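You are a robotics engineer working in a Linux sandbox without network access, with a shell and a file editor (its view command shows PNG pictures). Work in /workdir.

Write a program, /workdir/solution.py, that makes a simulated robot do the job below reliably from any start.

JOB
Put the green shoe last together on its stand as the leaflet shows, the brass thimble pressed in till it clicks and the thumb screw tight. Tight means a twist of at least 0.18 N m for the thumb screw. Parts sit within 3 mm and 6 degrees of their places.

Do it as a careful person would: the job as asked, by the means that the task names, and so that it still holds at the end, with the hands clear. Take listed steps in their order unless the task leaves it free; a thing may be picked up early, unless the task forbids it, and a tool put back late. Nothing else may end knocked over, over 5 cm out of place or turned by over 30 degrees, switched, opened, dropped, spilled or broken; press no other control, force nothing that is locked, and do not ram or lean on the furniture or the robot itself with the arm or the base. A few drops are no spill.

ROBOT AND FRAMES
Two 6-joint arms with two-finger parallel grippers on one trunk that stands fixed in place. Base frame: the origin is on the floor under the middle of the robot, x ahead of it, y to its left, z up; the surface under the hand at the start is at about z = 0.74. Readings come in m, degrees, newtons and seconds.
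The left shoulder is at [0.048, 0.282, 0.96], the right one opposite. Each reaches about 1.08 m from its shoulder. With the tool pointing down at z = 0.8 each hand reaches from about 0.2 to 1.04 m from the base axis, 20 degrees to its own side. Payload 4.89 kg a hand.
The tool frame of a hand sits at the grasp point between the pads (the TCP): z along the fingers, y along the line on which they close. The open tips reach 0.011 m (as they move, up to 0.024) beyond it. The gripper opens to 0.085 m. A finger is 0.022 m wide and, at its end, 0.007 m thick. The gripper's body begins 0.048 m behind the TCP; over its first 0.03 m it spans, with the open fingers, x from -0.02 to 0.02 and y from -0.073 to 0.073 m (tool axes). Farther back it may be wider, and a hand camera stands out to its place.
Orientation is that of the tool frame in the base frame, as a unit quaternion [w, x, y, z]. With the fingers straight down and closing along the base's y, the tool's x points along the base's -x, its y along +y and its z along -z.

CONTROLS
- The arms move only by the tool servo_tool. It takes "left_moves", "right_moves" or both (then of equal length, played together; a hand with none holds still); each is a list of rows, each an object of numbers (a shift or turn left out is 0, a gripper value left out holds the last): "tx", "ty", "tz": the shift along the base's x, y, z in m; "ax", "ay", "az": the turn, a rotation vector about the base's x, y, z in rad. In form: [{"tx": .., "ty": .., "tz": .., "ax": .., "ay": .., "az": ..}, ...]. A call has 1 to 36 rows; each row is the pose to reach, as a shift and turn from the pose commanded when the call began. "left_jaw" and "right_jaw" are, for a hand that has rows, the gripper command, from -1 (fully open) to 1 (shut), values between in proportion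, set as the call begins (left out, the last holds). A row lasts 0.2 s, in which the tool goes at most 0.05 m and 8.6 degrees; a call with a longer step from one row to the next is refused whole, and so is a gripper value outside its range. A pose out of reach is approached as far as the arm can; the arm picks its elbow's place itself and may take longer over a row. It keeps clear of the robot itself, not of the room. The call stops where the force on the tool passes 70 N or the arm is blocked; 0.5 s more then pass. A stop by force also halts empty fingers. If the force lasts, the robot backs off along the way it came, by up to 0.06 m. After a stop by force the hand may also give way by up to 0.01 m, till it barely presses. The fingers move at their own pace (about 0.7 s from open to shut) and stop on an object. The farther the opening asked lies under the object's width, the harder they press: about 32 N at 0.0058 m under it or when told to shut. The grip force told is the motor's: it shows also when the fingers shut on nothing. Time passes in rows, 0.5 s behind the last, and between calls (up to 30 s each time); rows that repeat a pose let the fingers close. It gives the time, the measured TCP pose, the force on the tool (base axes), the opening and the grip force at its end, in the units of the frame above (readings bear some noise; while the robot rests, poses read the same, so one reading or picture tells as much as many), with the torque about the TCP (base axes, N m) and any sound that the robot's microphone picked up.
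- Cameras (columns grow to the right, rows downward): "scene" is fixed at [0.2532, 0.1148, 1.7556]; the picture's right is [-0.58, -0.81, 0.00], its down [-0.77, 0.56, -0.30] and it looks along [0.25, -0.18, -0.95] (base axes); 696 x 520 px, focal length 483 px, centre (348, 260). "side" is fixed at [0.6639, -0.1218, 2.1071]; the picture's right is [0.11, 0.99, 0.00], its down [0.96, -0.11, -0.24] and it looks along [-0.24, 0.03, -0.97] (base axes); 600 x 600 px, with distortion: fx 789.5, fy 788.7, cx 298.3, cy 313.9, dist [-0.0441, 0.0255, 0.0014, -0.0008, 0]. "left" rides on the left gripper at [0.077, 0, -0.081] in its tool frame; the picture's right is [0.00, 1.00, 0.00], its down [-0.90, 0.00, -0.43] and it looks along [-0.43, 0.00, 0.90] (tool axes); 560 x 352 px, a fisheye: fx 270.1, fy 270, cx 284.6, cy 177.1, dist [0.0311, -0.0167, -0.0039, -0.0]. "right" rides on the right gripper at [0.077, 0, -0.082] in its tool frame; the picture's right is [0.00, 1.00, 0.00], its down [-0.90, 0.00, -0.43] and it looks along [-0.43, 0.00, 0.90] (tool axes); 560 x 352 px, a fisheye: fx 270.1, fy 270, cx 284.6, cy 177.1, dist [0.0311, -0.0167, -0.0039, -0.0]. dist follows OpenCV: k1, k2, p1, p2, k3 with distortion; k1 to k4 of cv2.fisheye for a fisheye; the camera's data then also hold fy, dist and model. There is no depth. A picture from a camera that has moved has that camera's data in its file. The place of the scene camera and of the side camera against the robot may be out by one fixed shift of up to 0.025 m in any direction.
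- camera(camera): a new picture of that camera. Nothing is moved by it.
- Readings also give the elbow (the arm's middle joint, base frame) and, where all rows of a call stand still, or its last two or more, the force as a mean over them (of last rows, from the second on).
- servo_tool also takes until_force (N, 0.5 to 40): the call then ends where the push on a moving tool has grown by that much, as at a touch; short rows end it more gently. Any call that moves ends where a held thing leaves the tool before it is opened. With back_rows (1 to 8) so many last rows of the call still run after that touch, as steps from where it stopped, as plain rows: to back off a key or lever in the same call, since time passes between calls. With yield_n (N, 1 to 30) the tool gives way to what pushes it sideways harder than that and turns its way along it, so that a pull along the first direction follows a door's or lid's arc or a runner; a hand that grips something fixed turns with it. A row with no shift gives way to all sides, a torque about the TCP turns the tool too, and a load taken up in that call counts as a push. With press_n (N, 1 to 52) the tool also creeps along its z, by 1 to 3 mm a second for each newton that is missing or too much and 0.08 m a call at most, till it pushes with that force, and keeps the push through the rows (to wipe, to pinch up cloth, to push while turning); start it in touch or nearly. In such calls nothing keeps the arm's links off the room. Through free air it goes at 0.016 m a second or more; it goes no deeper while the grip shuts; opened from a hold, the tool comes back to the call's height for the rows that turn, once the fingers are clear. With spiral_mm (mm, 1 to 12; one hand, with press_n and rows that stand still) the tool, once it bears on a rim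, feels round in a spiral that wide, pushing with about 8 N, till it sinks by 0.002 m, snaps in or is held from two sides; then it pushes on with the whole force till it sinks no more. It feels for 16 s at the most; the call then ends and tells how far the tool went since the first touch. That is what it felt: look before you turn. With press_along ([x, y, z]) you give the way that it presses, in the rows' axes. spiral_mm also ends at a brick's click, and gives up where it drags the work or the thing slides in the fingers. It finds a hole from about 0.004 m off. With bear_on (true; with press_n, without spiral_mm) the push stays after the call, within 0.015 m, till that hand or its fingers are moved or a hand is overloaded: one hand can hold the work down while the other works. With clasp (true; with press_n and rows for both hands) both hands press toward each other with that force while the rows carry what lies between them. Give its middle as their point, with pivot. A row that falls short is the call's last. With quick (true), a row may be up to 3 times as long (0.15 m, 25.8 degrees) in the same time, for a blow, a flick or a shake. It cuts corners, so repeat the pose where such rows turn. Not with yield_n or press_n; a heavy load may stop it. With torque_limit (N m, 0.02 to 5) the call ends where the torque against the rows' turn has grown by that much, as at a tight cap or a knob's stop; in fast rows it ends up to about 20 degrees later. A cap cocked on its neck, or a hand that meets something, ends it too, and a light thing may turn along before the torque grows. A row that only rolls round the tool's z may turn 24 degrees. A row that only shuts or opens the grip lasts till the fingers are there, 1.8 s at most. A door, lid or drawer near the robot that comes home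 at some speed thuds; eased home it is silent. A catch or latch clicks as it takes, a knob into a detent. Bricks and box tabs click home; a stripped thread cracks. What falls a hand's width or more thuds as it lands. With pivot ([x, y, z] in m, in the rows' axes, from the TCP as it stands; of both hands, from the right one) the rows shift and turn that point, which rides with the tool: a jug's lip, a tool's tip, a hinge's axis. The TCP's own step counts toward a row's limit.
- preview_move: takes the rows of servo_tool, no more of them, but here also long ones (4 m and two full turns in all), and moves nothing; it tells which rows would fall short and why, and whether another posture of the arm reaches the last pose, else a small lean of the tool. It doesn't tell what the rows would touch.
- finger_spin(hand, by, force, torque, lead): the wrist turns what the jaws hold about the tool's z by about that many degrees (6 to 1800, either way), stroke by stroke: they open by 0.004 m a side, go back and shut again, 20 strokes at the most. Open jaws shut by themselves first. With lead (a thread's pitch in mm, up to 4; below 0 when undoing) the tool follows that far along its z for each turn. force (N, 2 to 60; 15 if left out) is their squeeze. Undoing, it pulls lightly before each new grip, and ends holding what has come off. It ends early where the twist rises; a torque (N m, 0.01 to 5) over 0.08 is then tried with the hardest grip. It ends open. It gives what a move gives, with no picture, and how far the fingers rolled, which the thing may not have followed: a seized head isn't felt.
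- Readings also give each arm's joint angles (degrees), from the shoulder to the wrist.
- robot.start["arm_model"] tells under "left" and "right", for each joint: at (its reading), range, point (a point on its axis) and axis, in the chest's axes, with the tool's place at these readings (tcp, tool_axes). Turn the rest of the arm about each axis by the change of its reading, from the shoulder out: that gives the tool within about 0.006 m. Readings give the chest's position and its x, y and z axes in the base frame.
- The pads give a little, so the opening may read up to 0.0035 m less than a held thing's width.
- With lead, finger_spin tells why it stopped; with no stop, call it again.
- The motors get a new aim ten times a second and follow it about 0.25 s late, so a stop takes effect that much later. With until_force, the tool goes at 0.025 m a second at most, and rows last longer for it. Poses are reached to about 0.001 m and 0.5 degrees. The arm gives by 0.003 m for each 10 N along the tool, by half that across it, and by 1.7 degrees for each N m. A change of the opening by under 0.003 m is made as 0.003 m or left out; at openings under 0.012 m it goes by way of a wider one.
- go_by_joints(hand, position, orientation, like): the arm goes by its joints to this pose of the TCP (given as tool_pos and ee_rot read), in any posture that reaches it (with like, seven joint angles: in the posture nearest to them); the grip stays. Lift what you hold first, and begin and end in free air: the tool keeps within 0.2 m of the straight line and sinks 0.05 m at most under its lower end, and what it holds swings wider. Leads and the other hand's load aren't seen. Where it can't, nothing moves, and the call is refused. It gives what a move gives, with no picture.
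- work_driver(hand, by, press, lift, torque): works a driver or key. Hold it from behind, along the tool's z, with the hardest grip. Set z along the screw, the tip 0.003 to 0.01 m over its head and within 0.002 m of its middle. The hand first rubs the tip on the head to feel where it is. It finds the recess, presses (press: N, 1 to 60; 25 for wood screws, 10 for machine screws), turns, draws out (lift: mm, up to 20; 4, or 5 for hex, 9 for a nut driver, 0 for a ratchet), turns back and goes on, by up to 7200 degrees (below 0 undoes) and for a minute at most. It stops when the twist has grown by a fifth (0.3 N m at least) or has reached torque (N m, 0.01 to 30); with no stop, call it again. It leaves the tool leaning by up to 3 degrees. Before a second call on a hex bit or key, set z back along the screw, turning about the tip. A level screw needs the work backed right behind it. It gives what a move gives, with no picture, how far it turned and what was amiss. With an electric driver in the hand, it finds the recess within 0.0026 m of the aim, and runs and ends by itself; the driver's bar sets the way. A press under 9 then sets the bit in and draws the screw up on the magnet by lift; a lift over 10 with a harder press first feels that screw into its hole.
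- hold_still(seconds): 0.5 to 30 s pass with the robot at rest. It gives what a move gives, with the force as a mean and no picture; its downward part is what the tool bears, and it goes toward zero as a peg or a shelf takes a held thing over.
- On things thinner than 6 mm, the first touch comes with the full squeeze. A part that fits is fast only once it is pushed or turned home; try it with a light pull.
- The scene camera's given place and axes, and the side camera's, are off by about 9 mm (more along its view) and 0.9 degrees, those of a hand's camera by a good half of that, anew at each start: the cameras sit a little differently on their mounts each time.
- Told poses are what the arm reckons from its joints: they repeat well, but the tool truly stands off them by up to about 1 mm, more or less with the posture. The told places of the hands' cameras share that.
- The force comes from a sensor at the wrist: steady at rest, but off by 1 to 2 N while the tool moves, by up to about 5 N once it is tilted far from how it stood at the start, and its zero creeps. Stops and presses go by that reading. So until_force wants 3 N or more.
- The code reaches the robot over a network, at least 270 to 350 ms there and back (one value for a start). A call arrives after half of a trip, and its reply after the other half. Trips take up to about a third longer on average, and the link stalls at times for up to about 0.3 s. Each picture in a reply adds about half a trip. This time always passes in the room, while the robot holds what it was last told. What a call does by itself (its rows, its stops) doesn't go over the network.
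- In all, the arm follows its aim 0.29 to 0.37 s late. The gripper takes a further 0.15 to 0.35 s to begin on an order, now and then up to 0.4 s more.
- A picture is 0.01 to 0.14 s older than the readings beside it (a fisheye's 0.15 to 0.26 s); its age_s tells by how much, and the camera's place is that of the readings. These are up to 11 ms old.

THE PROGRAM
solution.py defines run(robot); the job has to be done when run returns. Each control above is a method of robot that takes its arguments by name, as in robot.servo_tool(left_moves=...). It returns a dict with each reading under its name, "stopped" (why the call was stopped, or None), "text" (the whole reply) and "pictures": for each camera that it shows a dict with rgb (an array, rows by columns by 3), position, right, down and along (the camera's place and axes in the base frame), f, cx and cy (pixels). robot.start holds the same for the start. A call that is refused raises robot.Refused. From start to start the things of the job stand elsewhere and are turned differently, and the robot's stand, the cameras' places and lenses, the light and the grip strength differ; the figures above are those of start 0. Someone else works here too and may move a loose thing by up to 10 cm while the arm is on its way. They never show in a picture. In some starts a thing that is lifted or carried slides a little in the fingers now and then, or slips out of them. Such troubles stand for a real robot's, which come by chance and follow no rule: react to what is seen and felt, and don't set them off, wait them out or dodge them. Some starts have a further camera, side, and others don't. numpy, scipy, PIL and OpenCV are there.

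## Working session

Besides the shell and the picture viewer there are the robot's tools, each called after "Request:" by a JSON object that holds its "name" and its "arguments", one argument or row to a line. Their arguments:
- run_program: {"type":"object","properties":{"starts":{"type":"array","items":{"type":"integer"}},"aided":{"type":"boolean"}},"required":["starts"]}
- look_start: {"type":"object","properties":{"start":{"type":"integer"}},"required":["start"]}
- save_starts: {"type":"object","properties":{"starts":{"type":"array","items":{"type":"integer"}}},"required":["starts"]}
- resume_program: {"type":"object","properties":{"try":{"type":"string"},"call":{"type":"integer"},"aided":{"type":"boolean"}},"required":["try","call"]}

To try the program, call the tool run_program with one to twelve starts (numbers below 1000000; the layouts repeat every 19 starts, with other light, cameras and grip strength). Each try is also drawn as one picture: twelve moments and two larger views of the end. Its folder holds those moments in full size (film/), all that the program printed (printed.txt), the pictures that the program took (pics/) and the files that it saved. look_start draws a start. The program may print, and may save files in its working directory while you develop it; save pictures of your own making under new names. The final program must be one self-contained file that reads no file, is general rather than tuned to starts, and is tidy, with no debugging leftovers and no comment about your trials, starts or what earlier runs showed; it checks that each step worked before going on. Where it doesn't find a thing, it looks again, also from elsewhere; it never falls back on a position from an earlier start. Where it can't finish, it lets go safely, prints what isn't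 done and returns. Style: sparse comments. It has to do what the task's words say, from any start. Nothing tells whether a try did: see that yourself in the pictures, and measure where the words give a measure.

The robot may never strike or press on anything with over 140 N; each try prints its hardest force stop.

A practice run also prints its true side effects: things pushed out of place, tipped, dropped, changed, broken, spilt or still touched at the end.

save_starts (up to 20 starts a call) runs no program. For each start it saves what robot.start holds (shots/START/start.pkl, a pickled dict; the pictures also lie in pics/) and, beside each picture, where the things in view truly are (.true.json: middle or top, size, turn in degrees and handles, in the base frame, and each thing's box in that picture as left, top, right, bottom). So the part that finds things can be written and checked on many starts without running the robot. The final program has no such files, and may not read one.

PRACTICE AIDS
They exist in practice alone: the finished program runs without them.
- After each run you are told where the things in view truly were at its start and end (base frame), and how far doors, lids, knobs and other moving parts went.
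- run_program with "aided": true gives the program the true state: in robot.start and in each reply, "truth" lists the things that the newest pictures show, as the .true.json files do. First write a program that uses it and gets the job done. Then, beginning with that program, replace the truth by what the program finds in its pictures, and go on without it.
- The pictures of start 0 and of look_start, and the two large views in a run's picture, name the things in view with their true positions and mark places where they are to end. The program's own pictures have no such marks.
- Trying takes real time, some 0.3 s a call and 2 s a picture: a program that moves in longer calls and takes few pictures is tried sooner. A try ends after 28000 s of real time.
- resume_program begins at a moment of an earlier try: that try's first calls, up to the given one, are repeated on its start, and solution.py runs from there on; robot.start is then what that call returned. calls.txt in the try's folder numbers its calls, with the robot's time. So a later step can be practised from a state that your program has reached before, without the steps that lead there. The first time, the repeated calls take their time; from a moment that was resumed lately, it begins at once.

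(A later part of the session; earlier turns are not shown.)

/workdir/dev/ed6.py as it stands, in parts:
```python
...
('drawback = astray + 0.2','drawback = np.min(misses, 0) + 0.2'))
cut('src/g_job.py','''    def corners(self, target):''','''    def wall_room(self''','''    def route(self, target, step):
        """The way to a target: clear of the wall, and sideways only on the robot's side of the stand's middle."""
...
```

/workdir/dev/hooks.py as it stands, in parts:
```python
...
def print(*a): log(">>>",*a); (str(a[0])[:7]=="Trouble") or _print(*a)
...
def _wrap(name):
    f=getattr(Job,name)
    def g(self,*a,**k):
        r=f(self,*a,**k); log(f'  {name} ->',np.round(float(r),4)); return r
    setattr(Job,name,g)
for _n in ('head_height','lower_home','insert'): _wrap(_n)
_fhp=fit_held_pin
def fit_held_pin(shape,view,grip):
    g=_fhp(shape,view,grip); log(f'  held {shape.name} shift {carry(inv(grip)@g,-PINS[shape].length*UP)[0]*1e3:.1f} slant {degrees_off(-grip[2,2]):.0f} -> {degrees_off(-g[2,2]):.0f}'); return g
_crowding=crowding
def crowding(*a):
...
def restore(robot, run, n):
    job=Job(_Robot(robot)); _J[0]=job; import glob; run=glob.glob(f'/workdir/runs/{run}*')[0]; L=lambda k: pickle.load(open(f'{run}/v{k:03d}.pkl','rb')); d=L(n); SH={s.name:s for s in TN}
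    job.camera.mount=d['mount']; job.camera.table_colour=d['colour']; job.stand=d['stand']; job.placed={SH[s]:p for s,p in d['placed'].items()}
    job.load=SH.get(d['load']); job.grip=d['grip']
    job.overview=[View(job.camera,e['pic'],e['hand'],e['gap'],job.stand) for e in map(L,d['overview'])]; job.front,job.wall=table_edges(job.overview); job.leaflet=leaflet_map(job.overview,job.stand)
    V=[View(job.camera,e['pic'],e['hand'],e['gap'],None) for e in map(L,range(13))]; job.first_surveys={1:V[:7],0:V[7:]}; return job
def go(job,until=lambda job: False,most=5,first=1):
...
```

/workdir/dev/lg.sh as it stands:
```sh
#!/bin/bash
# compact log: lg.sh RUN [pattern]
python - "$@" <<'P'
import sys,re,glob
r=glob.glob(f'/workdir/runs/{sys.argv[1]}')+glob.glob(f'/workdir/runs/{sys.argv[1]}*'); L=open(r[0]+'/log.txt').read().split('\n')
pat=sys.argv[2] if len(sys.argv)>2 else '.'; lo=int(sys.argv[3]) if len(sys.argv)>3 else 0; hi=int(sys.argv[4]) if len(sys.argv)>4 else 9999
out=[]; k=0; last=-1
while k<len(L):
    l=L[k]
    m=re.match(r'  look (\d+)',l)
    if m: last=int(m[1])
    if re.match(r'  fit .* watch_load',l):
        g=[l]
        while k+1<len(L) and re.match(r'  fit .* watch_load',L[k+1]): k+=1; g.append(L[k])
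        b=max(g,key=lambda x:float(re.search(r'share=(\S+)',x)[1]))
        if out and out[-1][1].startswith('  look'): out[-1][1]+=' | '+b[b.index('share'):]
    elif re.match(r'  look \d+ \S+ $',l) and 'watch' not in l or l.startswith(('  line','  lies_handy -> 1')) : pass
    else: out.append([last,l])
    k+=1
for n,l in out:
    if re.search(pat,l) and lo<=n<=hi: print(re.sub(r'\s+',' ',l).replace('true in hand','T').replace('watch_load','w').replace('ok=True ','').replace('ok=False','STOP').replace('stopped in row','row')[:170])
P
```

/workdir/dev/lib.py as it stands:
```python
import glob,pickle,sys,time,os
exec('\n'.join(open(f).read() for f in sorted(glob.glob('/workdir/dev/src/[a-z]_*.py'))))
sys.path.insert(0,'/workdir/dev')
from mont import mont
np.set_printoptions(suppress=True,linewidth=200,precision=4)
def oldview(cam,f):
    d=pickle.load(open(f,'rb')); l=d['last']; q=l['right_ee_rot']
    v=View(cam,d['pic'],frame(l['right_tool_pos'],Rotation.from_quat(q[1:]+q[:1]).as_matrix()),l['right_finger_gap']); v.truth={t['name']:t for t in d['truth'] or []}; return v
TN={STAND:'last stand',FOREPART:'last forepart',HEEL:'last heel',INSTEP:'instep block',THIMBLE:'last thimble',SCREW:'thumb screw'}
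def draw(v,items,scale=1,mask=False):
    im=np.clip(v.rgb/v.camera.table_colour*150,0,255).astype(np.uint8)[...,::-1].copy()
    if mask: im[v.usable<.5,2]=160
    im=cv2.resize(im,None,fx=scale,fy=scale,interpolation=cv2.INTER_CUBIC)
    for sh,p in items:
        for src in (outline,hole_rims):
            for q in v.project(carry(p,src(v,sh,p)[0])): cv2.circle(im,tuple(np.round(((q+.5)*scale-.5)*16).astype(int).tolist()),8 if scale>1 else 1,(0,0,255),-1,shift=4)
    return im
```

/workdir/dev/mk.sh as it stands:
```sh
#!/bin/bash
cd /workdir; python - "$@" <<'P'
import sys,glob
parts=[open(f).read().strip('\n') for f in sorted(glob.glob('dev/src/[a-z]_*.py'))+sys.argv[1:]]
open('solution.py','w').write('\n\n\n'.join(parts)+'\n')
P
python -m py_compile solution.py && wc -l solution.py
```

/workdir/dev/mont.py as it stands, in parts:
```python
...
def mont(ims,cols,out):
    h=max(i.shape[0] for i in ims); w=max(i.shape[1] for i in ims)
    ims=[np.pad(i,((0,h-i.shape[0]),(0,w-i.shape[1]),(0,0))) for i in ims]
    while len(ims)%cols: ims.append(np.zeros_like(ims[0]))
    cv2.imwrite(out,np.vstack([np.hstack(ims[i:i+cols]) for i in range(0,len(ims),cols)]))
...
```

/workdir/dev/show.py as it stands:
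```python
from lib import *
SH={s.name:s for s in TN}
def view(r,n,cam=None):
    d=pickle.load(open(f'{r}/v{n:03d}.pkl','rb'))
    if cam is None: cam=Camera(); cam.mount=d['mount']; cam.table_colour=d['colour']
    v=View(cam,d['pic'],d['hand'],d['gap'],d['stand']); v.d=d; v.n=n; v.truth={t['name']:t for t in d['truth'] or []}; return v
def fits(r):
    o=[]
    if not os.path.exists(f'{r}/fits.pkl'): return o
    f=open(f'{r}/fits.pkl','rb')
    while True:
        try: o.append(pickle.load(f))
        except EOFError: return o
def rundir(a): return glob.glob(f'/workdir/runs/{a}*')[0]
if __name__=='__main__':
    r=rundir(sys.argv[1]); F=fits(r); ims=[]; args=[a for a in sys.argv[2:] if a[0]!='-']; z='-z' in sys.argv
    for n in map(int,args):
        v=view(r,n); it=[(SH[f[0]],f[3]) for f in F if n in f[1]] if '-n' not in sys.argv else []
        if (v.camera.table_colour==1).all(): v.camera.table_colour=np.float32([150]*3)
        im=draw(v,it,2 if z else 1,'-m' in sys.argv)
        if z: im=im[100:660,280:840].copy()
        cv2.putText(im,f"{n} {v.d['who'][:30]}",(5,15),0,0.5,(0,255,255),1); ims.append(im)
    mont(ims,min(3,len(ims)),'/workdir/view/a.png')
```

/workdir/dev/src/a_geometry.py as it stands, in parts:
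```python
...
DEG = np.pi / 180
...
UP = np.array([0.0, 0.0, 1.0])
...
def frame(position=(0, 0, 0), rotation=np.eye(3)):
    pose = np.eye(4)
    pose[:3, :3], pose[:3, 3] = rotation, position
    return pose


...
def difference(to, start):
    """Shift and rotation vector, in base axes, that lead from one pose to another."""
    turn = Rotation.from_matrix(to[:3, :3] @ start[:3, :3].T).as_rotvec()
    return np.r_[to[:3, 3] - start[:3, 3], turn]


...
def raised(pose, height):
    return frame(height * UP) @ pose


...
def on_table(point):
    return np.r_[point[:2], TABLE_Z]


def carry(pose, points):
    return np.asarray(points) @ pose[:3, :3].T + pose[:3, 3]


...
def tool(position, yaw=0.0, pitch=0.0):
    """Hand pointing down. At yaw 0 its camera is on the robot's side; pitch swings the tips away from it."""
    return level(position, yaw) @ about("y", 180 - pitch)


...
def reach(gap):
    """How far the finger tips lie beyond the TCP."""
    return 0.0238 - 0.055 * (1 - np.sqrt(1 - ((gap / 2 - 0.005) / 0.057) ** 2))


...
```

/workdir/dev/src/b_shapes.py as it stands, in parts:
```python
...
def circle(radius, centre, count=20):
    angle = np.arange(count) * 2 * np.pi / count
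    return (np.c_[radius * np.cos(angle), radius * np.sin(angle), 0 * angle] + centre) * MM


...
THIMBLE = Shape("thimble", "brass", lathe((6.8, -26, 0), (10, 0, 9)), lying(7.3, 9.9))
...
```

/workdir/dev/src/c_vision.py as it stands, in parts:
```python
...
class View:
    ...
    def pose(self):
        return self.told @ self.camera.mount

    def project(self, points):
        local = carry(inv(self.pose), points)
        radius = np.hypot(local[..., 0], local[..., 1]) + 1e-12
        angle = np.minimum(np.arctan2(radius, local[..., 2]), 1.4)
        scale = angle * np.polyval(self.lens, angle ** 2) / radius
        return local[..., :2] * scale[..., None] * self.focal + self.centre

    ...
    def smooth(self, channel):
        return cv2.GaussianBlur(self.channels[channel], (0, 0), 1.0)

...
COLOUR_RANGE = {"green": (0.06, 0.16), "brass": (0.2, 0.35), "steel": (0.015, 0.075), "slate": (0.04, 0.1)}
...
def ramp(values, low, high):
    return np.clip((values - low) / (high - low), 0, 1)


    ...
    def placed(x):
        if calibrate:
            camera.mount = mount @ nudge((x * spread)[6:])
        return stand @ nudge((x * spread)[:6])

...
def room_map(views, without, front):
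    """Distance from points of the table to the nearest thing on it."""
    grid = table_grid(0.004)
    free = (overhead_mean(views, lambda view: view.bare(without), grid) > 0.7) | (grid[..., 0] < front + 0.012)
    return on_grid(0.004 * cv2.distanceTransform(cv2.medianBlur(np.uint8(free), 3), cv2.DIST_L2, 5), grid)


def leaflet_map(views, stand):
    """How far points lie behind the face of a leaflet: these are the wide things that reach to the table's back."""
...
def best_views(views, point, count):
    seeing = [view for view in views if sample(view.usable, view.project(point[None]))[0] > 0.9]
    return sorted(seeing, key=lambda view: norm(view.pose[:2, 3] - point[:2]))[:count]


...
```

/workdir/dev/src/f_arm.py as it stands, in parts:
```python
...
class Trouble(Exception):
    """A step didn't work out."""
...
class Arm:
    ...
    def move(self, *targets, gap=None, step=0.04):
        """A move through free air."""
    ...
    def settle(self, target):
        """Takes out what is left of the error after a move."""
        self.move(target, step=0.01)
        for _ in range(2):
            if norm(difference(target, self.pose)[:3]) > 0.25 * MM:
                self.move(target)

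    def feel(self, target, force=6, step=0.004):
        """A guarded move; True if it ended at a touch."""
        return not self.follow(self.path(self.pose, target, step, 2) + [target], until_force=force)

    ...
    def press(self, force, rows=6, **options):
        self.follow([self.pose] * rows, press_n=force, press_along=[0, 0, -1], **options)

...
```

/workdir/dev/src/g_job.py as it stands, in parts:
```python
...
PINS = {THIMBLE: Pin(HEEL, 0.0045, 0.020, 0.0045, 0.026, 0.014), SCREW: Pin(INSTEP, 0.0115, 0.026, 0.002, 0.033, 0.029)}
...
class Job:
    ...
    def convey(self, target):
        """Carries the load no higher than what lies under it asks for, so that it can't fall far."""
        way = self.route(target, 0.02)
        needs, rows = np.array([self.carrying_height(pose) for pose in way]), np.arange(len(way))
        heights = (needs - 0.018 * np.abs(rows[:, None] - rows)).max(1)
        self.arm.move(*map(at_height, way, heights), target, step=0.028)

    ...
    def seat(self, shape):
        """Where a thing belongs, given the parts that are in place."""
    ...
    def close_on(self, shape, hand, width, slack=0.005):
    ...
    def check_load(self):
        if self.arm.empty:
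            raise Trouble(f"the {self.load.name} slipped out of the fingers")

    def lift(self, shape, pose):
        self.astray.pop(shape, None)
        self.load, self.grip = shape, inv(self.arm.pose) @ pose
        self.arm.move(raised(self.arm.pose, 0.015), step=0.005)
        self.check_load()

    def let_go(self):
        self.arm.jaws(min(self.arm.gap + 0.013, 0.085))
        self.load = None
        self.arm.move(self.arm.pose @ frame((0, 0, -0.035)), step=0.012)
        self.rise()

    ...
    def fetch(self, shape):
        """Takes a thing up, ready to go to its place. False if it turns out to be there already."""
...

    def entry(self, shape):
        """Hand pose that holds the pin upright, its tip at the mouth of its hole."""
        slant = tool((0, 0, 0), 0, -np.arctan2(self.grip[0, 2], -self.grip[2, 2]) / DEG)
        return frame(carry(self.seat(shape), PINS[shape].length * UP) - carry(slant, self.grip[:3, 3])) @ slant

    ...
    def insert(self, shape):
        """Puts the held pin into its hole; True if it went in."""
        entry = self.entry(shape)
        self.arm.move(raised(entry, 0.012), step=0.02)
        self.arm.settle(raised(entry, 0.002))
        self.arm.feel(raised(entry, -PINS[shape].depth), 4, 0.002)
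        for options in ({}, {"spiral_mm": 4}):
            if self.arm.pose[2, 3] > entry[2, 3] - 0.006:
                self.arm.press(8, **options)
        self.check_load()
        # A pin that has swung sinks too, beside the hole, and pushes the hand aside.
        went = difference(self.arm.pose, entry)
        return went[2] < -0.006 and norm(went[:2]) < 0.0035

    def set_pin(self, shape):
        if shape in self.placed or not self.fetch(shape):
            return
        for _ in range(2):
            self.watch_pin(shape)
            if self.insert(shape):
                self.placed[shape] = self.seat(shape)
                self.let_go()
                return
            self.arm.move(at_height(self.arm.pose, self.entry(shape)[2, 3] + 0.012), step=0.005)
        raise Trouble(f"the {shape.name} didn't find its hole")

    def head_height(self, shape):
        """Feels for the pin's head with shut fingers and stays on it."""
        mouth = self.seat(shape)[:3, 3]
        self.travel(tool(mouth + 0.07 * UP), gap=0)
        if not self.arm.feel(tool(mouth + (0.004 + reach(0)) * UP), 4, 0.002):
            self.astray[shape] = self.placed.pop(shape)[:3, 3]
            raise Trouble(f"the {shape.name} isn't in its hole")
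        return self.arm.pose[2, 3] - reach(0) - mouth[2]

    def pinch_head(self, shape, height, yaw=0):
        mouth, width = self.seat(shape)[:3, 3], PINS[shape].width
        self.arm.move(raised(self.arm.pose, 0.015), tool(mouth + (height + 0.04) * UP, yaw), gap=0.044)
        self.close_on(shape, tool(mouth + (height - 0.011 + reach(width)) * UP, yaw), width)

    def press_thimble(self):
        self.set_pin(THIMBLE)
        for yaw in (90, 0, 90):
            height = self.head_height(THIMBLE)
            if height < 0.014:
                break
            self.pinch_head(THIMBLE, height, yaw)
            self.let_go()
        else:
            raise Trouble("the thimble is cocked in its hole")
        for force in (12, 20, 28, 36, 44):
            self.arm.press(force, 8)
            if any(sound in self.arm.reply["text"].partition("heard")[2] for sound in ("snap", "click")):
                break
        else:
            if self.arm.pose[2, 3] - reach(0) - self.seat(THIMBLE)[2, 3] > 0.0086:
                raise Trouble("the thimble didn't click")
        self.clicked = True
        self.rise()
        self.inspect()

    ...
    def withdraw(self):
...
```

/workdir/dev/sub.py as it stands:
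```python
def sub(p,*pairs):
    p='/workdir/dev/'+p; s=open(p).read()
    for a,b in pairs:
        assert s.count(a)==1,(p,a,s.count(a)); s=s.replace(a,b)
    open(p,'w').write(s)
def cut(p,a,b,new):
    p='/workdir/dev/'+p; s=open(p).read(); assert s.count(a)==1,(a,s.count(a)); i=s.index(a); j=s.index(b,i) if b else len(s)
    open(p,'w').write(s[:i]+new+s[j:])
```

View /workdir/runs/051_start133/film.png

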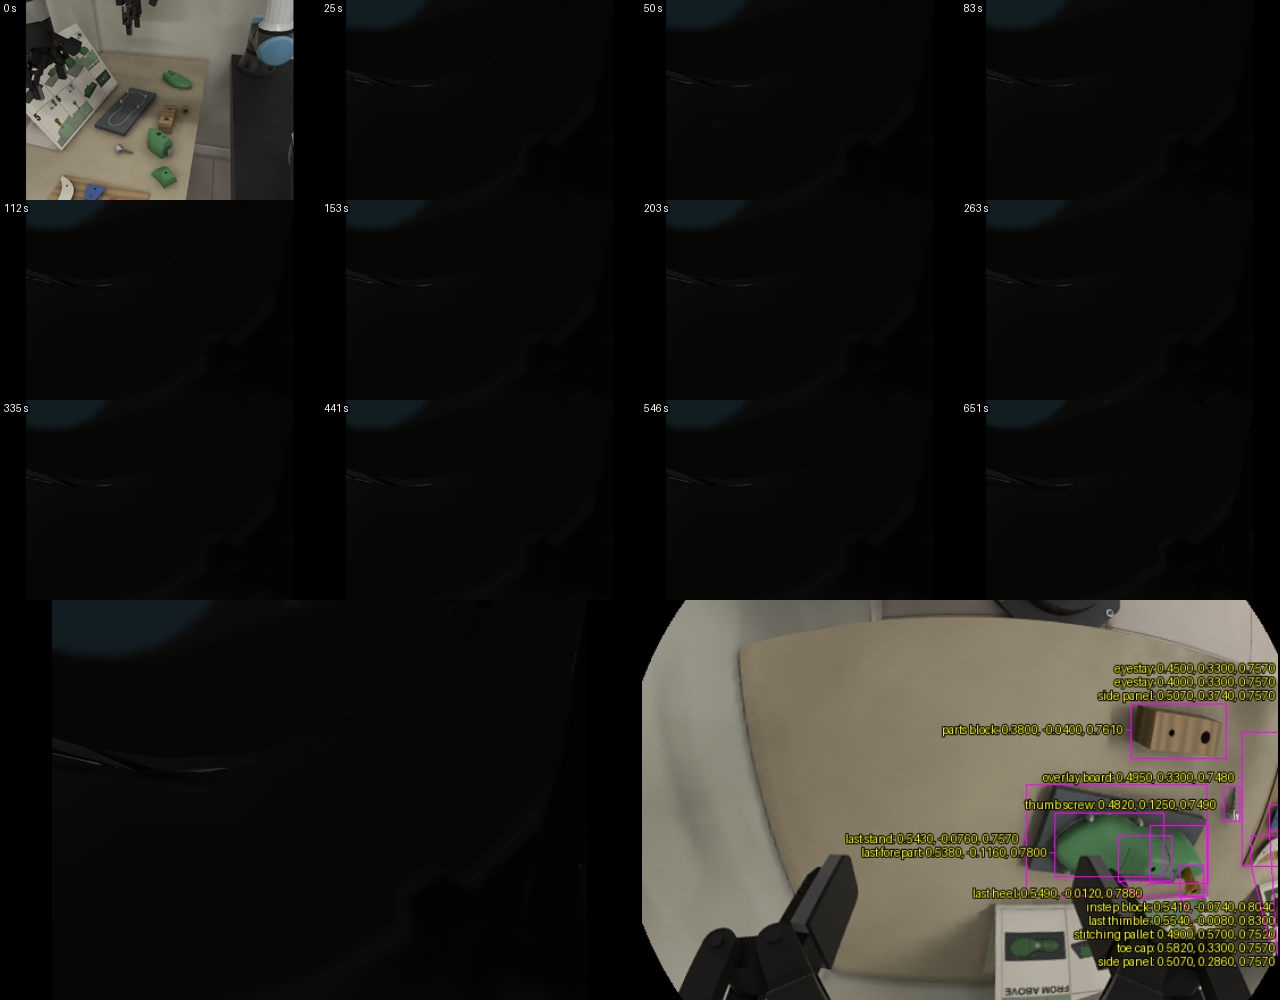

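```bash
cd /workdir/runs; grep -h 'set_pin<' 0[3-4]*/log.txt | sed 's/^ *[0-9]*s //' | cut -c1-150 | awk '{k=$1; print}' | sort | head -70
```

```text
set_pin<press_thimble [4] ok=False off=[ 0.2  0.2 12.7] z=0.8562 F=[1.6, -1.7, 1.1] gap=0.0208 
set_pin<press_thimble [4] ok=False off=[ 0.2 -0.3 13.3] z=0.8590 F=[2.3, -1.6, 0.6] gap=0.0203 
set_pin<press_thimble [4] ok=False off=[ 0.4  0.  12.3] z=0.8631 F=[0.2, 0.0, 1.9] gap=0.0208 
set_pin<press_thimble [4] ok=False off=[ 0.4 -0.8 12.4] z=0.8611 F=[0.2, 0.5, 1.7] gap=0.0203 
set_pin<press_thimble [4] ok=False off=[ 0.5  0.2 11.5] z=0.8567 F=[0.0, 1.4, -0.5] gap=0.0207 
set_pin<press_thimble [4] ok=False off=[-0.1  0.2 12.7] z=0.8623 F=[0.7, -0.6, 0.0] gap=0.0204 
set_pin<press_thimble [4] ok=False off=[-0.5  0.4 11.9] z=0.8570 F=[-0.5, -1.3, -1.8] gap=0.0208 
set_pin<press_thimble [8] ok=True off=[  0.1   0.  -14.4] z=0.8426 F=[-1.4, -3.1, 12.6] gap=0.0208 
set_pin<press_thimble [8] ok=True off=[ -0.2   0.4 -13.4] z=0.8433 F=[-1.3, 0.5, 9.8] gap=0.0207 
set_pin<press_thimble [8] ok=True off=[ 0.   0.1 -0.1] z=0.8630 F=[-0.6, -0.3, 7.7] gap=0.0208 
set_pin<press_thimble [8] ok=True off=[ 0.2  0.1 -0.3] z=0.8620 F=[2.3, -3.0, 7.8] gap=0.0204 
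set_pin<press_thimble [8] ok=True off=[-0.2  0.  -0.2] z=0.8560 F=[0.8, -1.9, 7.0] gap=0.0208 
set_pin<press_thimble [8] ok=True off=[-0.2  0.1 -0.1] z=0.8610 F=[-0.5, -0.6, 7.5] gap=0.0203 
set_pin<press_thimble [8] ok=True off=[-0.3  0.  -0.2] z=0.8588 F=[1.1, -2.6, 8.7] gap=0.0203 
set_pin<press_thimble [8] spiral ok=False off=[  1.1  -0.9 -16.4] z=0.8424 F=[2.1, -1.9, 1.9] gap=0.0203 the right tool went since the first touch: [0
set_pin<press_thimble [8] spiral ok=False off=[ 2.1 -2.  -6.2] z=0.8548 F=[-0.2, 0.3, 1.7] gap=0.0203 the right tool went since the first touch: [0.00
set_pin<press_thimble [8] spiral ok=False off=[-1.  -2.4 -5.3] z=0.8507 F=[1.6, -1.1, 2.2] gap=0.0205 the right tool went since the first touch: [-0.0
set_pin<press_thimble [8] spiral ok=False off=[-1.9  1.1 -6.1] z=0.8559 F=[1.0, -0.3, 0.4] gap=0.0204 the right tool went since the first touch: [-0.0
set_pin<press_thimble [8] spiral ok=True off=[-4.2 -3.  -2.2] z=0.8608 F=[4.3, -0.6, 8.4] gap=0.0203 the right tool went since the first touch: [-0.00
set_pin<tighten_screw [4] ok=False off=[ 0.  -0.2  1. ] z=0.8490 F=[0.7, 1.2, 0.3] gap=0.0253 
set_pin<tighten_screw [4] ok=False off=[ 0.1  0.2 32.9] z=0.8812 F=[2.8, 0.5, 0.2] gap=0.0251 
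set_pin<tighten_screw [4] ok=False off=[ 0.1 -0.3  1.1] z=0.8491 F=[0.3, 1.3, 0.4] gap=0.026 
set_pin<tighten_screw [4] ok=False off=[ 0.2 -0.1 29.1] z=0.8774 F=[0.3, 1.3, 0.5] gap=0.0252 
set_pin<tighten_screw [4] ok=False off=[ 0.4 -0.3 26.8] z=0.8753 F=[-1.4, 3.1, 2.7] gap=0.0261 
set_pin<tighten_screw [4] ok=False off=[ 0.4 -0.7 24.5] z=0.8695 F=[-0.5, -0.1, 1.7] gap=0.0252 
set_pin<tighten_screw [4] ok=False off=[ 0.5 -0.1  1.2] z=0.8503 F=[1.7, 2.8, 0.5] gap=0.0252 
set_pin<tighten_screw [4] ok=False off=[ 0.6 -0.3 27.9] z=0.8752 F=[-0.1, -1.3, 0.3] gap=0.0261 
set_pin<tighten_screw [4] ok=False off=[-0.1  0.2  1. ] z=0.8487 F=[1.3, 0.1, 1.9] gap=0.026 
set_pin<tighten_screw [4] ok=False off=[-0.2  0.2 27.8] z=0.8772 F=[0.7, 0.0, 1.7] gap=0.0256 
set_pin<tighten_screw [4] ok=False off=[-0.2 -0.1 31. ] z=0.8796 F=[1.9, 1.3, 0.9] gap=0.0251 
set_pin<tighten_screw [4] ok=False off=[-0.2 -0.3  2.5] z=0.8506 F=[-0.1, 1.8, 0.0] gap=0.026 
set_pin<tighten_screw [4] ok=False off=[-0.3  0.5 28.9] z=0.8768 F=[1.6, -1.7, 2.0] gap=0.0252 
set_pin<tighten_screw [4] ok=False off=[-0.7  0.2 27.4] z=0.8786 F=[1.8, -1.2, 0.6] gap=0.0259 
set_pin<tighten_screw [4] ok=False off=[-1.4  0.2  0.4] z=0.8489 F=[-1.8, 1.7, 1.3] gap=0.0252 
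set_pin<tighten_screw [4] ok=False off=[0.1 0.2 0.7] z=0.8486 F=[0.3, -1.5, 1.4] gap=0.026 
set_pin<tighten_screw [4] ok=False off=[0.1 0.3 1.7] z=0.8502 F=[-0.2, 0.6, -0.2] gap=0.0252 
set_pin<tighten_screw [4] ok=False off=[0.4 0.2 1.3] z=0.8499 F=[1.2, -3.4, 0.9] gap=0.026 
set_pin<tighten_screw [4] ok=False off=[0.6 0.3 2.6] z=0.8456 F=[-0.5, -0.8, 1.4] gap=0.0252 
set_pin<tighten_screw [4] ok=False off=[0.8 0.5 2.9] z=0.8509 F=[0.0, -2.0, 1.4] gap=0.0251 
set_pin<tighten_screw [8] ok=True off=[ 1.4  0.2 -0.6] z=0.8780 F=[2.3, -2.1, 8.4] gap=0.0257 
set_pin<tighten_screw [8] ok=True off=[-0.1  0.1 -0.2] z=0.8772 F=[-1.1, 0.1, 8.5] gap=0.0252 
set_pin<tighten_screw [8] ok=True off=[-0.1  0.5 -0.2] z=0.8693 F=[1.0, 0.4, 7.2] gap=0.0252 
set_pin<tighten_screw [8] ok=True off=[-0.1 -0.6 -7.2] z=0.8696 F=[2.0, -1.6, -0.2] gap=0.0252 
set_pin<tighten_screw [8] ok=True off=[-0.2  0.1 -0.2] z=0.8750 F=[-1.2, -1.9, 8.0] gap=0.0261 
set_pin<tighten_screw [8] ok=True off=[-0.2  0.2 -0.1] z=0.8752 F=[-2.2, 2.4, 8.5] gap=0.0261 
set_pin<tighten_screw [8] ok=True off=[-0.2  0.4 -0.2] z=0.8770 F=[0.6, -0.3, 8.5] gap=0.0256 
set_pin<tighten_screw [8] ok=True off=[-0.3  0.1 -0.4] z=0.8792 F=[1.1, 0.5, 6.7] gap=0.0251 
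set_pin<tighten_screw [8] ok=True off=[-0.3  0.5 -0.2] z=0.8810 F=[2.1, -0.7, 7.6] gap=0.0251 
set_pin<tighten_screw [8] spiral ok=False off=[  0.2  -0.7 -28. ] z=0.8492 F=[0.1, 1.2, 0.4] gap=0.0252 the right tool went since the first touch: [0.
set_pin<tighten_screw [8] spiral ok=False off=[  0.3   1.7 -27.8] z=0.8474 F=[-2.0, 2.5, 2.6] gap=0.0261 the right tool went since the first touch: [0
set_pin<tighten_screw [8] spiral ok=False off=[  1.   -1.2 -27.8] z=0.8492 F=[0.8, 0.2, 2.2] gap=0.0252 the right tool went since the first touch: [0.
set_pin<tighten_screw [8] spiral ok=False off=[  6.9  -0.3 -27.3] z=0.8420 F=[0.4, -0.3, 3.5] gap=0.0252 the right tool went since the first touch: [0
set_pin<tighten_screw [8] spiral ok=False off=[  7.2   1.3 -28.7] z=0.8523 F=[2.4, -0.3, -0.2] gap=0.0251 the right tool went since the first touch: [
set_pin<tighten_screw [8] spiral ok=False off=[ -1.4   0.7 -27.1] z=0.8479 F=[-0.2, -1.2, 0.4] gap=0.0257 the right tool went since the first touch: [
set_pin<tighten_screw [8] spiral ok=False off=[ -1.5   0.5 -27.6] z=0.8516 F=[1.9, 1.2, 0.7] gap=0.0251 the right tool went since the first touch: [-0
set_pin<tighten_screw [8] spiral ok=False off=[ -5.5  -1.4 -30.8] z=0.8472 F=[1.1, -1.4, 1.4] gap=0.0251 the right tool went since the first touch: [-
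```

```bash
cd /workdir/dev; cat > /tmp/e.py <<'E'
from sub import sub,cut
sub('src/g_job.py',
('''            if self.arm.pose[2, 3] > entry[2, 3] - 0.006:''','''            if self.arm.pose[2, 3] > entry[2, 3] - 0.011:'''),
('''went[2] < -0.006 and''','''went[2] < -0.011 and'''),
('''    def pinch_head(self, shape, height, yaw=0):''','''    def pinch_head(self, shape, height):'''),
('''        self.arm.move(raised(self.arm.pose, 0.015), tool(mouth + (height + 0.04) * UP, yaw), gap=0.044)
        self.close_on(shape, tool(mouth + (height - 0.011 + reach(width)) * UP, yaw), width)
''','''        self.arm.move(tool(mouth + (height + 0.04) * UP), gap=0.04)
        self.close_on(shape, tool(mouth + (height - 0.011 + reach(width)) * UP), width)
'''),
('''        for yaw in (90, 0, 90):
            height = self.head_height(THIMBLE)
            if height < 0.014:
                break
            self.pinch_head(THIMBLE, height, yaw)
            self.let_go()
        else:
            raise Trouble("the thimble is cocked in its hole")
''','''        height = self.head_height(THIMBLE)
        if height > 0.02:
            self.pinch_head(THIMBLE, height)
            self.lift(THIMBLE, raised(self.placed.pop(THIMBLE), height - 0.009))
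            raise Trouble("the thimble was cocked in its hole")
'''))
E
PYTHONPATH=. python /tmp/e.py; cat > r16.py <<'E'
def run(robot):
    job=restore(robot,'048_start133',80); job.load=None; job.placed[THIMBLE]=job.seat(THIMBLE); job.room=room_map(job.overview,None,job.front)
    go(job,lambda j: j.clicked,4)
    job.withdraw(); print(job.clicked)
E
./mk.sh dev/hooks.py dev/r16.py
```

```text
1769 solution.py
```

Request:
{"name": "resume_program", "arguments": {
  "try": "048_start133",
  "call": 270,
  "aided": true
}}

```text
start 133: the program ran to its end; ended at 1111 s after 231 calls; force stops 0; side effects: none; picture: runs/052_start133/film.png
truly, at the start (base frame, m): last stand middle [0.543, -0.076, 0.757], turned 170.0 degrees; last forepart middle [0.394, -0.321, 0.762], turned 54.0 degrees; last heel middle [0.381, 0.085, 0.77], turned 62.0 degrees; instep block middle [0.343, 0.189, 0.753], turned -136.0 degrees; last thimble middle [0.33, -0.127, 0.749], turned -171.0 degrees; thumb screw middle [0.482, 0.125, 0.749], turned -180.0 degrees; side panel middle [0.507, 0.286, 0.757], turned -90.0 degrees; toe cap middle [0.582, 0.33, 0.757], turned -90.0 degrees; overlay board middle [0.495, 0.33, 0.748], turned -90.0 degrees; side panel middle [0.507, 0.374, 0.757], turned 90.0 degrees; eyestay middle [0.45, 0.33, 0.757], turned 0.0 degrees; leaflet middle [0.763, -0.048, 0.873], turned -93.0 degrees; eyestay middle [0.4, 0.33, 0.757], turned 0.0 degrees; parts block middle [0.38, -0.04, 0.761], turned -90.0 degrees
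truly, at the end (base frame, m): last stand middle [0.543, -0.076, 0.757], turned 170.0 degrees; last forepart middle [0.538, -0.117, 0.78], turned 171.0 degrees; last heel middle [0.55, -0.012, 0.788], turned 173.0 degrees; instep block middle [0.541, -0.075, 0.804], turned 172.0 degrees; last thimble middle [0.482, 0.044, 0.749], turned -116.0 degrees; thumb screw middle [0.482, 0.125, 0.749], turned -180.0 degrees; clamp button middle [0.33, 0.51, 0.746], turned -90.0 degrees; stitching pallet middle [0.49, 0.57, 0.752], turned -90.0 degrees; parts block middle [0.38, -0.04, 0.761], turned -90.0 degrees; side panel middle [0.507, 0.374, 0.757], turned 90.0 degrees; eyestay middle [0.4, 0.33, 0.757], turned 0.0 degrees; eyestay middle [0.45, 0.33, 0.757], turned 0.0 degrees; overlay board middle [0.495, 0.33, 0.748], turned -90.0 degrees; toe cap middle [0.582, 0.33, 0.757], turned -90.0 degrees; mesh vamp middle [0.49, 0.82, 0.759], turned -90.0 degrees; side panel middle [0.507, 0.286, 0.757], turned -90.0 degrees
False
```

```bash
cd /workdir/dev; ./lg.sh 052 | cut -c1-190 | grep -v 'fit .*insp' | head -70
```

```text
 locate thimble sure=0.79 at [ 448.2 -311.6 740. ] yaw 109.6 moved 0
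 crowding 0.0 yaw 110
 754s close_on<take_pin [] off=[0. 0.1 0. ] z=0.7677 F=[-0.8, 1.0, -1.3] gap=0.0204 
 look 24 watch_pin<set_pin T [ 4.9 0.5 28.2] tilt 4 yaw-hand 128
 held thimble shift 13.3 slant 42 -> 22
 772s insert<g [4] STOP off=[-0.2 -0.1 8.1] z=0.8636 F=[0.0, -0.5, -0.4] gap=0.0204 
 774s insert<g [8] off=[ 0.5 0.2 -0.2] z=0.8634 F=[-0.9, -1.7, 8.1] gap=0.0204 
 792s insert<g [8] spiral off=[ 2.6 -2.1 -3.1] z=0.8603 F=[4.2, 5.3, 7.5] gap=0.0204 the right tool went since the first touch: [0.0028, -0.0022, -0.003] 
 insert -> 0.0
 look 25 watch_pin<set_pin T [ 3.8 0.3 25.2] tilt 19 yaw-hand 128
 held thimble shift 2.0 slant 22 -> 17
 809s insert<g [4] STOP off=[0.3 0.2 5.5] z=0.8610 F=[-0.2, 0.0, 0.5] gap=0.0204 
 811s insert<g [8] off=[ 0.1 0. -0.1] z=0.8609 F=[0.7, -0.7, 8.1] gap=0.0204 
 820s insert<g [8] spiral STOP off=[-4.7 -1.5 -5.3] z=0.8556 F=[-0.5, -0.8, 0.2] gap=0.0204 the right tool went since the first touch: [-0.0048, -0.0012, -0.0055] row 6 (
 insert -> 0.0
>>> Trouble: the thimble didn't find its hole
 lane from [534. -10.] to [ 396. -252.] yaw 125 room 0.091 hands 719 0.2s
 stray_points thimble near [ 396. -252. 740.] [[396.0, -248.0, 750.0], [372.0, -132.0, 846.0]]
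 stray_points thimble near [ 396. -248. 750.] [[396.0, -248.0, 750.0]]
 identify thimble sure=0.98 middle [ 398.2 -249.3 750.9] tilt 81 views [35, 36, 37, 38, 39] TRUE [0.397, -0.249, 0.749] tilt 82
 locate thimble sure=0.80 at [ 398.7 -249.7 740. ] yaw 122.9 moved 1
 crowding 0.0 yaw 123
 942s close_on<take_pin [] off=[-0.1 0. -0.1] z=0.7675 F=[-1.3, 0.0, -0.8] gap=0.0207 
 947s convey<watch_pin [] STOP off=[ -85.4 -169.3 -45.8] z=0.8229 F=[-0.2, -0.3, -0.9] gap=0.0 row 7 (right hand): the held thing left the tool; the commanded pose is now
>>> Trouble: the hand was stopped: row 7 (right hand): the held thing left the tool; the commanded pose is now the measured one
 stray_points thimble near [ 414. -178. 823.] [[400.0, -216.0, 750.0]]
 stray_points thimble near [ 400. -216. 750.] [[400.0, -216.0, 750.0], [320.0, -216.0, 830.0]]
 identify thimble sure=0.98 middle [ 401.3 -220.6 750.9] tilt 82 views [50, 51, 52, 53, 54] TRUE [0.4, -0.221, 0.749] tilt 82
 locate thimble sure=0.79 at [ 401.8 -221. 740. ] yaw 105.8 moved 1
 crowding 0.0 yaw 106
 1047s close_on<take_pin [] off=[-0.1 0. 0. ] z=0.7681 F=[-1.7, -0.1, -0.9] gap=0.0211 
 look 57 watch_pin<set_pin T [ 4.4 0.7 27.4] tilt 2 yaw-hand 143
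 held thimble shift 15.3 slant 43 -> 21
 1064s insert<g [4] STOP off=[-0.4 -0. 6.6] z=0.8640 F=[0.2, -0.1, -0.2] gap=0.0207 
 1066s insert<g [8] off=[0.9 0. 0. ] z=0.8640 F=[-0.8, -1.2, 7.6] gap=0.0207 
 1073s insert<g [8] spiral STOP off=[ -4.1 -1.1 -20.4] z=0.8436 F=[0.4, 0.0, 1.8] gap=0.0204 the right tool went since the first touch: [-0.004, -0.0011, -0.0201] row 6 (
 insert -> 0.0
 look 58 watch_pin<set_pin T [ 8.7 -0. 21.4] tilt 52 yaw-hand 141
 held thimble shift 4.7 slant 21 -> 15
 insert -> 1.0
>>> Trouble: the thimble isn't in its hole
>>> False
```

```bash
cd /workdir/dev; cat > pe5.py <<'E'
from show import *
r=rundir(sys.argv[1]); ims=[]
for n in map(int,sys.argv[2:]):
    v=view(r,n); sh=SH[v.d['load']]; grip=v.d['grip']; g=fit_held_pin(sh,v,grip); k=4
    im=cv2.resize(v.rgb[115:265,215:355,::-1],None,fx=k,fy=k,interpolation=cv2.INTER_CUBIC); ims.append(im.copy())
    for gg,c in ((grip,(255,0,0)),(g,(0,0,255))):
        for q in v.project(carry(v.hand@gg,sh.pieces.reshape(-1,3))): cv2.circle(im,tuple(np.round((q+.5-(215,115))*k).astype(int).tolist()),1,c,-1)
    ims.append(im)
mont(ims,2,'/workdir/view/a.png')
E
python pe5.py 052 24 57
```

```text
(no output)
```

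View /workdir/view/a.png

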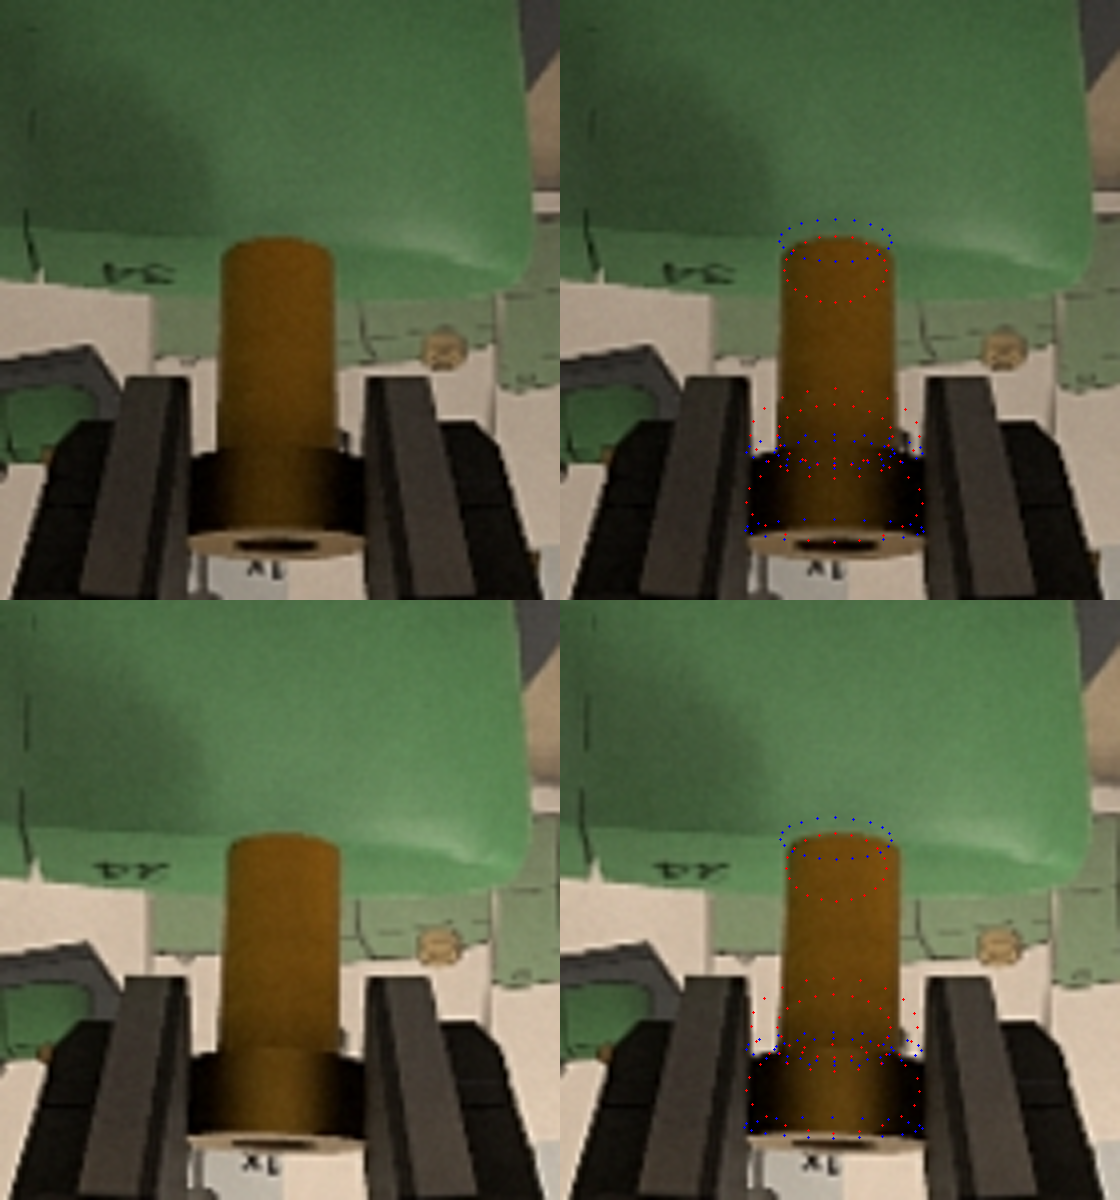

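```bash
cd /workdir/dev; cp src_old8/c_vision.py src/c_vision.py; cat > /tmp/e.py <<'E'
from sub import sub,cut
cut('src/g_job.py','    def entry(self, shape):','    def head_height(self','''    def set_pin(self, shape):
        if shape in self.placed or not self.fetch(shape):
            return
        seat, pin = self.seat(shape), PINS[shape]
        slant = tool((0, 0, 0), 0, -np.arctan2(self.grip[0, 2], -self.grip[2, 2]) / DEG)
        entry = frame(seat[:3, 3] + pin.length * UP - carry(slant, self.grip[:3, 3])) @ slant
        self.convey(raised(entry, 0.015))
        self.check_load()
        self.arm.settle(raised(entry, 0.002))
        self.arm.feel(raised(entry, -pin.depth), 4, 0.002)
        for options in ({}, {"spiral_mm": 4}):
            if self.arm.pose[2, 3] > entry[2, 3] - 0.011:
                self.arm.press(8, **options)
        self.check_load()
        # A pin that has swung between the pads sinks too, beside the hole, and pushes the hand aside.
        went = difference(self.arm.pose, entry)
        if went[2] > -0.011 or norm(went[:2]) > 0.005:
            raise Trouble(f"the {shape.name} didn't find its hole")
        self.placed[shape] = seat
        self.let_go()

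''')
cut('hooks.py',"for _n in ('head_height','lower_home','insert')","_crowding=crowding","for _n in ('head_height','lower_home'): _wrap(_n)\n")
E
PYTHONPATH=. python /tmp/e.py; diff -r src_old7 src; ./lg.sh 048_start136 | grep -A40 "isn't in its hole" | grep -v 'fit .*insp' | head -30; cat tsc.py; echo ---; cat ts.py
```

```text
diff -r src_old7/g_job.py src/g_job.py
510c510
<             if self.arm.pose[2, 3] > entry[2, 3] - 0.006:
---
>             if self.arm.pose[2, 3] > entry[2, 3] - 0.011:
513c513,515
<         if self.arm.pose[2, 3] > entry[2, 3] - 0.006:
---
>         # A pin that has swung between the pads sinks too, beside the hole, and pushes the hand aside.
>         went = difference(self.arm.pose, entry)
>         if went[2] > -0.011 or norm(went[:2]) > 0.005:
526a529,533
>     def pinch_head(self, shape, height):
>         mouth, width = self.seat(shape)[:3, 3], PINS[shape].width
>         self.arm.move(tool(mouth + (height + 0.04) * UP), gap=0.04)
>         self.close_on(shape, tool(mouth + (height - 0.011 + reach(width)) * UP), width)
> 
529c536,540
<         self.head_height(THIMBLE)
---
>         height = self.head_height(THIMBLE)
>         if height > 0.02:
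>             self.pinch_head(THIMBLE, height)
>             self.lift(THIMBLE, raised(self.placed.pop(THIMBLE), height - 0.009))
>             raise Trouble("the thimble was cocked in its hole")
543d553
<         mouth = self.seat(SCREW)[:3, 3]
545,547c555
<             height = self.head_height(SCREW)
<             self.arm.move(tool(mouth + 0.06 * UP), gap=0.04)
<             self.close_on(SCREW, tool(mouth + (height - 0.011 + reach(0.026)) * UP), 0.026)
---
>             self.pinch_head(SCREW, self.head_height(SCREW))
>>> Trouble: the thumb screw isn't in its hole
 stray_points thumb screw near [ 558. -115. 819.] [[672.0, -224.0, 830.0]]
 stray_points thumb screw near [ 672. -224. 830.] [[672.0, -196.0, 846.0], [688.0, -280.0, 846.0], [708.0, -148.0, 806.0]]
 identify thumb screw sure=0.21 middle [ 715.1 -127.9 797.1] tilt 129 views [127, 128, 129, 130, 131] TRUE [0.725, -0.317, 0.749] tilt 76
 search thumb screw [(0.29, [823.0, 271.0]), (0.28, [746.0, 281.0]), (0.21, [742.0, 28.0]), (0.19, [656.0, 180.0])]
 locate thumb screw sure=0.21 at [802.4 257.8 740. ] yaw -11.5 moved 25
 locate thumb screw sure=0.24 at [645.8 175.8 740. ] yaw 144.1 moved 11
 locate thumb screw sure=0.13 at [634. 290.7 740. ] yaw -16.3 moved 28
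 locate thumb screw sure=0.20 at [743.3 39.3 740. ] yaw 82.1 moved 29
>>> Trouble: the thumb screw wasn't found
 stray_points thumb screw near [ 558. -115. 819.] []
 search thumb screw [(0.3, [743.0, 288.0]), (0.2, [742.0, -95.0]), (0.19, [740.0, 30.0]), (0.19, [636.0, 295.0])]
 locate thumb screw sure=0.28 at [637.1 299. 740. ] yaw -38.9 moved 5
 locate thumb screw sure=0.30 at [636.6 298.7 740. ] yaw -38.8 moved 1
>>> Trouble: the thumb screw wasn't found
 stray_points thumb screw near [ 558. -115. 819.] [[672.0, -228.0, 830.0]]
 stray_points thumb screw near [ 672. -228. 830.] [[672.0, -200.0, 846.0], [692.0, -288.0, 838.0], [708.0, -152.0, 806.0]]
 identify thumb screw sure=0.27 middle [ 723.1 -120.1 784.5] tilt 74 views [179, 180, 181, 182, 183] TRUE [0.725, -0.317, 0.749] tilt 76
 search thumb screw [(0.28, [746.0, 281.0]), (0.28, [823.0, 269.0]), (0.27, [743.0, 36.0]), (0.19, [658.0, 179.0])]
 locate thumb screw sure=0.22 at [810.5 257.3 740. ] yaw -11.8 moved 18
 locate thumb screw sure=0.23 at [646. 175.3 740. ] yaw 144.1 moved 12
 locate thumb screw sure=0.20 at [642.5 266.3 740. ] yaw 83.2 moved 29
>>> Trouble: the thumb screw wasn't found
 stray_points thumb screw near [ 558. -115. 819.] []
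 search thumb screw [(0.3, [743.0, 288.0]), (0.2, [742.0, -94.0]), (0.2, [636.0, 295.0]), (0.19, [742.0, 30.0])]
from show import *
def load(r):
    n=len(glob.glob(r+'/v*.pkl')); last=view(r,n-1); V=[view(r,k,last.camera) for k in range(n)]
    ov=[v for v in V if v.d['who'].startswith('survey')][-6:]; ar=[v for v in V if v.d['who'].startswith('look_around')]; ho=[v for v in V if v.d['who']=='']
    t=[v.truth['thumb screw'] for v in V if 'thumb screw' in v.truth]
    return ov,ar,ho,t[0],t[-1],last.d['stand']
def err(p,t): return f"{norm(SCREW.spot(p)[:2]-t['centre'][:2])*1e3:.0f}mm {SCREW.yaw(p):.0f}°"
if __name__=='__main__':
  for r in sorted(glob.glob(f'/workdir/runs/{sys.argv[1]}*')):
    ov,ar,ho,t0,t,stand=load(r); s=search(SCREW,ov,WORK_AREA); p=np.r_[t['centre'][:2],TABLE_Z]
    o=f"{r[-7:]} search "+' '.join(f"{'*' if norm(SCREW.spot(q)[:2]-t0['centre'][:2])<0.02 else ''}{sc:.2f}" for sc,q in s[:4])
    q,sure=locate(SCREW,ar,p+(0.005,0.005,0),0.03); o+=f" | around{len(ar)} {sure:.2f} {err(q,t)}"
    for v in ho: q,sure=locate(SCREW,[v],np.r_[v.hand[:2,3],TABLE_Z],0.05); o+=f" | {sure:.2f} {err(q,t)}"
    print(o)
---
from show import *
ims=[]
for a in sys.argv[1:]:
    run,n=a.split(':'); r=rundir(run); n=int(n); v=view(r,n); f=[f for f in fits(r) if n in f[1]][-1]; shape,p=SH[f[0]],f[3]
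    c=v.project(carry(p,shape.middle)).astype(int); x,y=np.clip(c[0]-70,0,420),np.clip(c[1]-70,0,212)
    im=draw(v,[(shape,p)],2)[2*y:2*y+280,2*x:2*x+280].copy(); cv2.putText(im,f'{a[-11:]} {f[4]:.2f}',(3,14),0,0.5,(0,255,255),1)
    L=cv2.resize(np.uint8(255*v.likeness(shape.colour)),None,fx=2,fy=2)[2*y:2*y+280,2*x:2*x+280]
    ims.append(np.r_[im,np.dstack([L]*3)])
mont(ims,min(7,len(ims)),'/workdir/view/a.png')
```

```bash
cd /workdir/dev; cat > tl.py <<'E'
from show import *
r=rundir('048_start136'); T=np.array([0.725,-0.317,0.749]); ims=[]
N=len(glob.glob(r+'/v*.pkl')); V=[view(r,n) for n in range(115,min(N,180))]
S=[v for v in V if v.d['who'].startswith('survey')][:13]
for v in best_views(S,T,4):
    c=v.project(T).astype(int); x,y=np.clip(c[0]-50,0,460),np.clip(c[1]-50,0,252); f=lambda a: cv2.resize(a[y:y+100,x:x+100],None,fx=3,fy=3,interpolation=cv2.INTER_CUBIC)
    raw=ramp(v.smooth('steel'),*COLOUR_RANGE['steel'])
    ims.append(np.r_[f(v.rgb[...,::-1]),f(np.dstack([np.uint8(255*raw)]*3)),f(np.dstack([np.uint8(255*np.clip(v.steel,0,1))]*3))]); print(v.n,v.pose[:3,3])
mont(ims,4,'/workdir/view/a.png')
ov=S[:6]; L=leaflet_map(ov,S[0].stand); print(L(on_table(T)), [(y,round(float(0.7-L(np.array([0.7,y,0.74]))),3)) for y in np.arange(-0.5,0.35,0.05).round(2)])
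E
python tl.py
```

```text
152 [ 0.5578 -0.3771  1.1262]
118 [ 0.4974 -0.3869  1.1264]
119 [ 0.4976 -0.1961  1.1267]
153 [ 0.5573 -0.1164  1.1265]
-0.01900000000000046 [(np.float64(-0.5), 1.0), (np.float64(-0.45), 1.0), (np.float64(-0.4), 1.0), (np.float64(-0.35), 0.874), (np.float64(-0.3), 0.744), (np.float64(-0.25), 0.744), (np.float64(-0.2), 0.744), (np.float64(-0.15), 0.744), (np.float64(-0.1), 0.744), (np.float64(-0.05), 0.744), (np.float64(-0.0), 0.744), (np.float64(0.05), 0.744), (np.float64(0.1), 1.0), (np.float64(0.15), 1.0), (np.float64(0.2), 1.0), (np.float64(0.25), 1.0), (np.float64(0.3), 0.744)]
```

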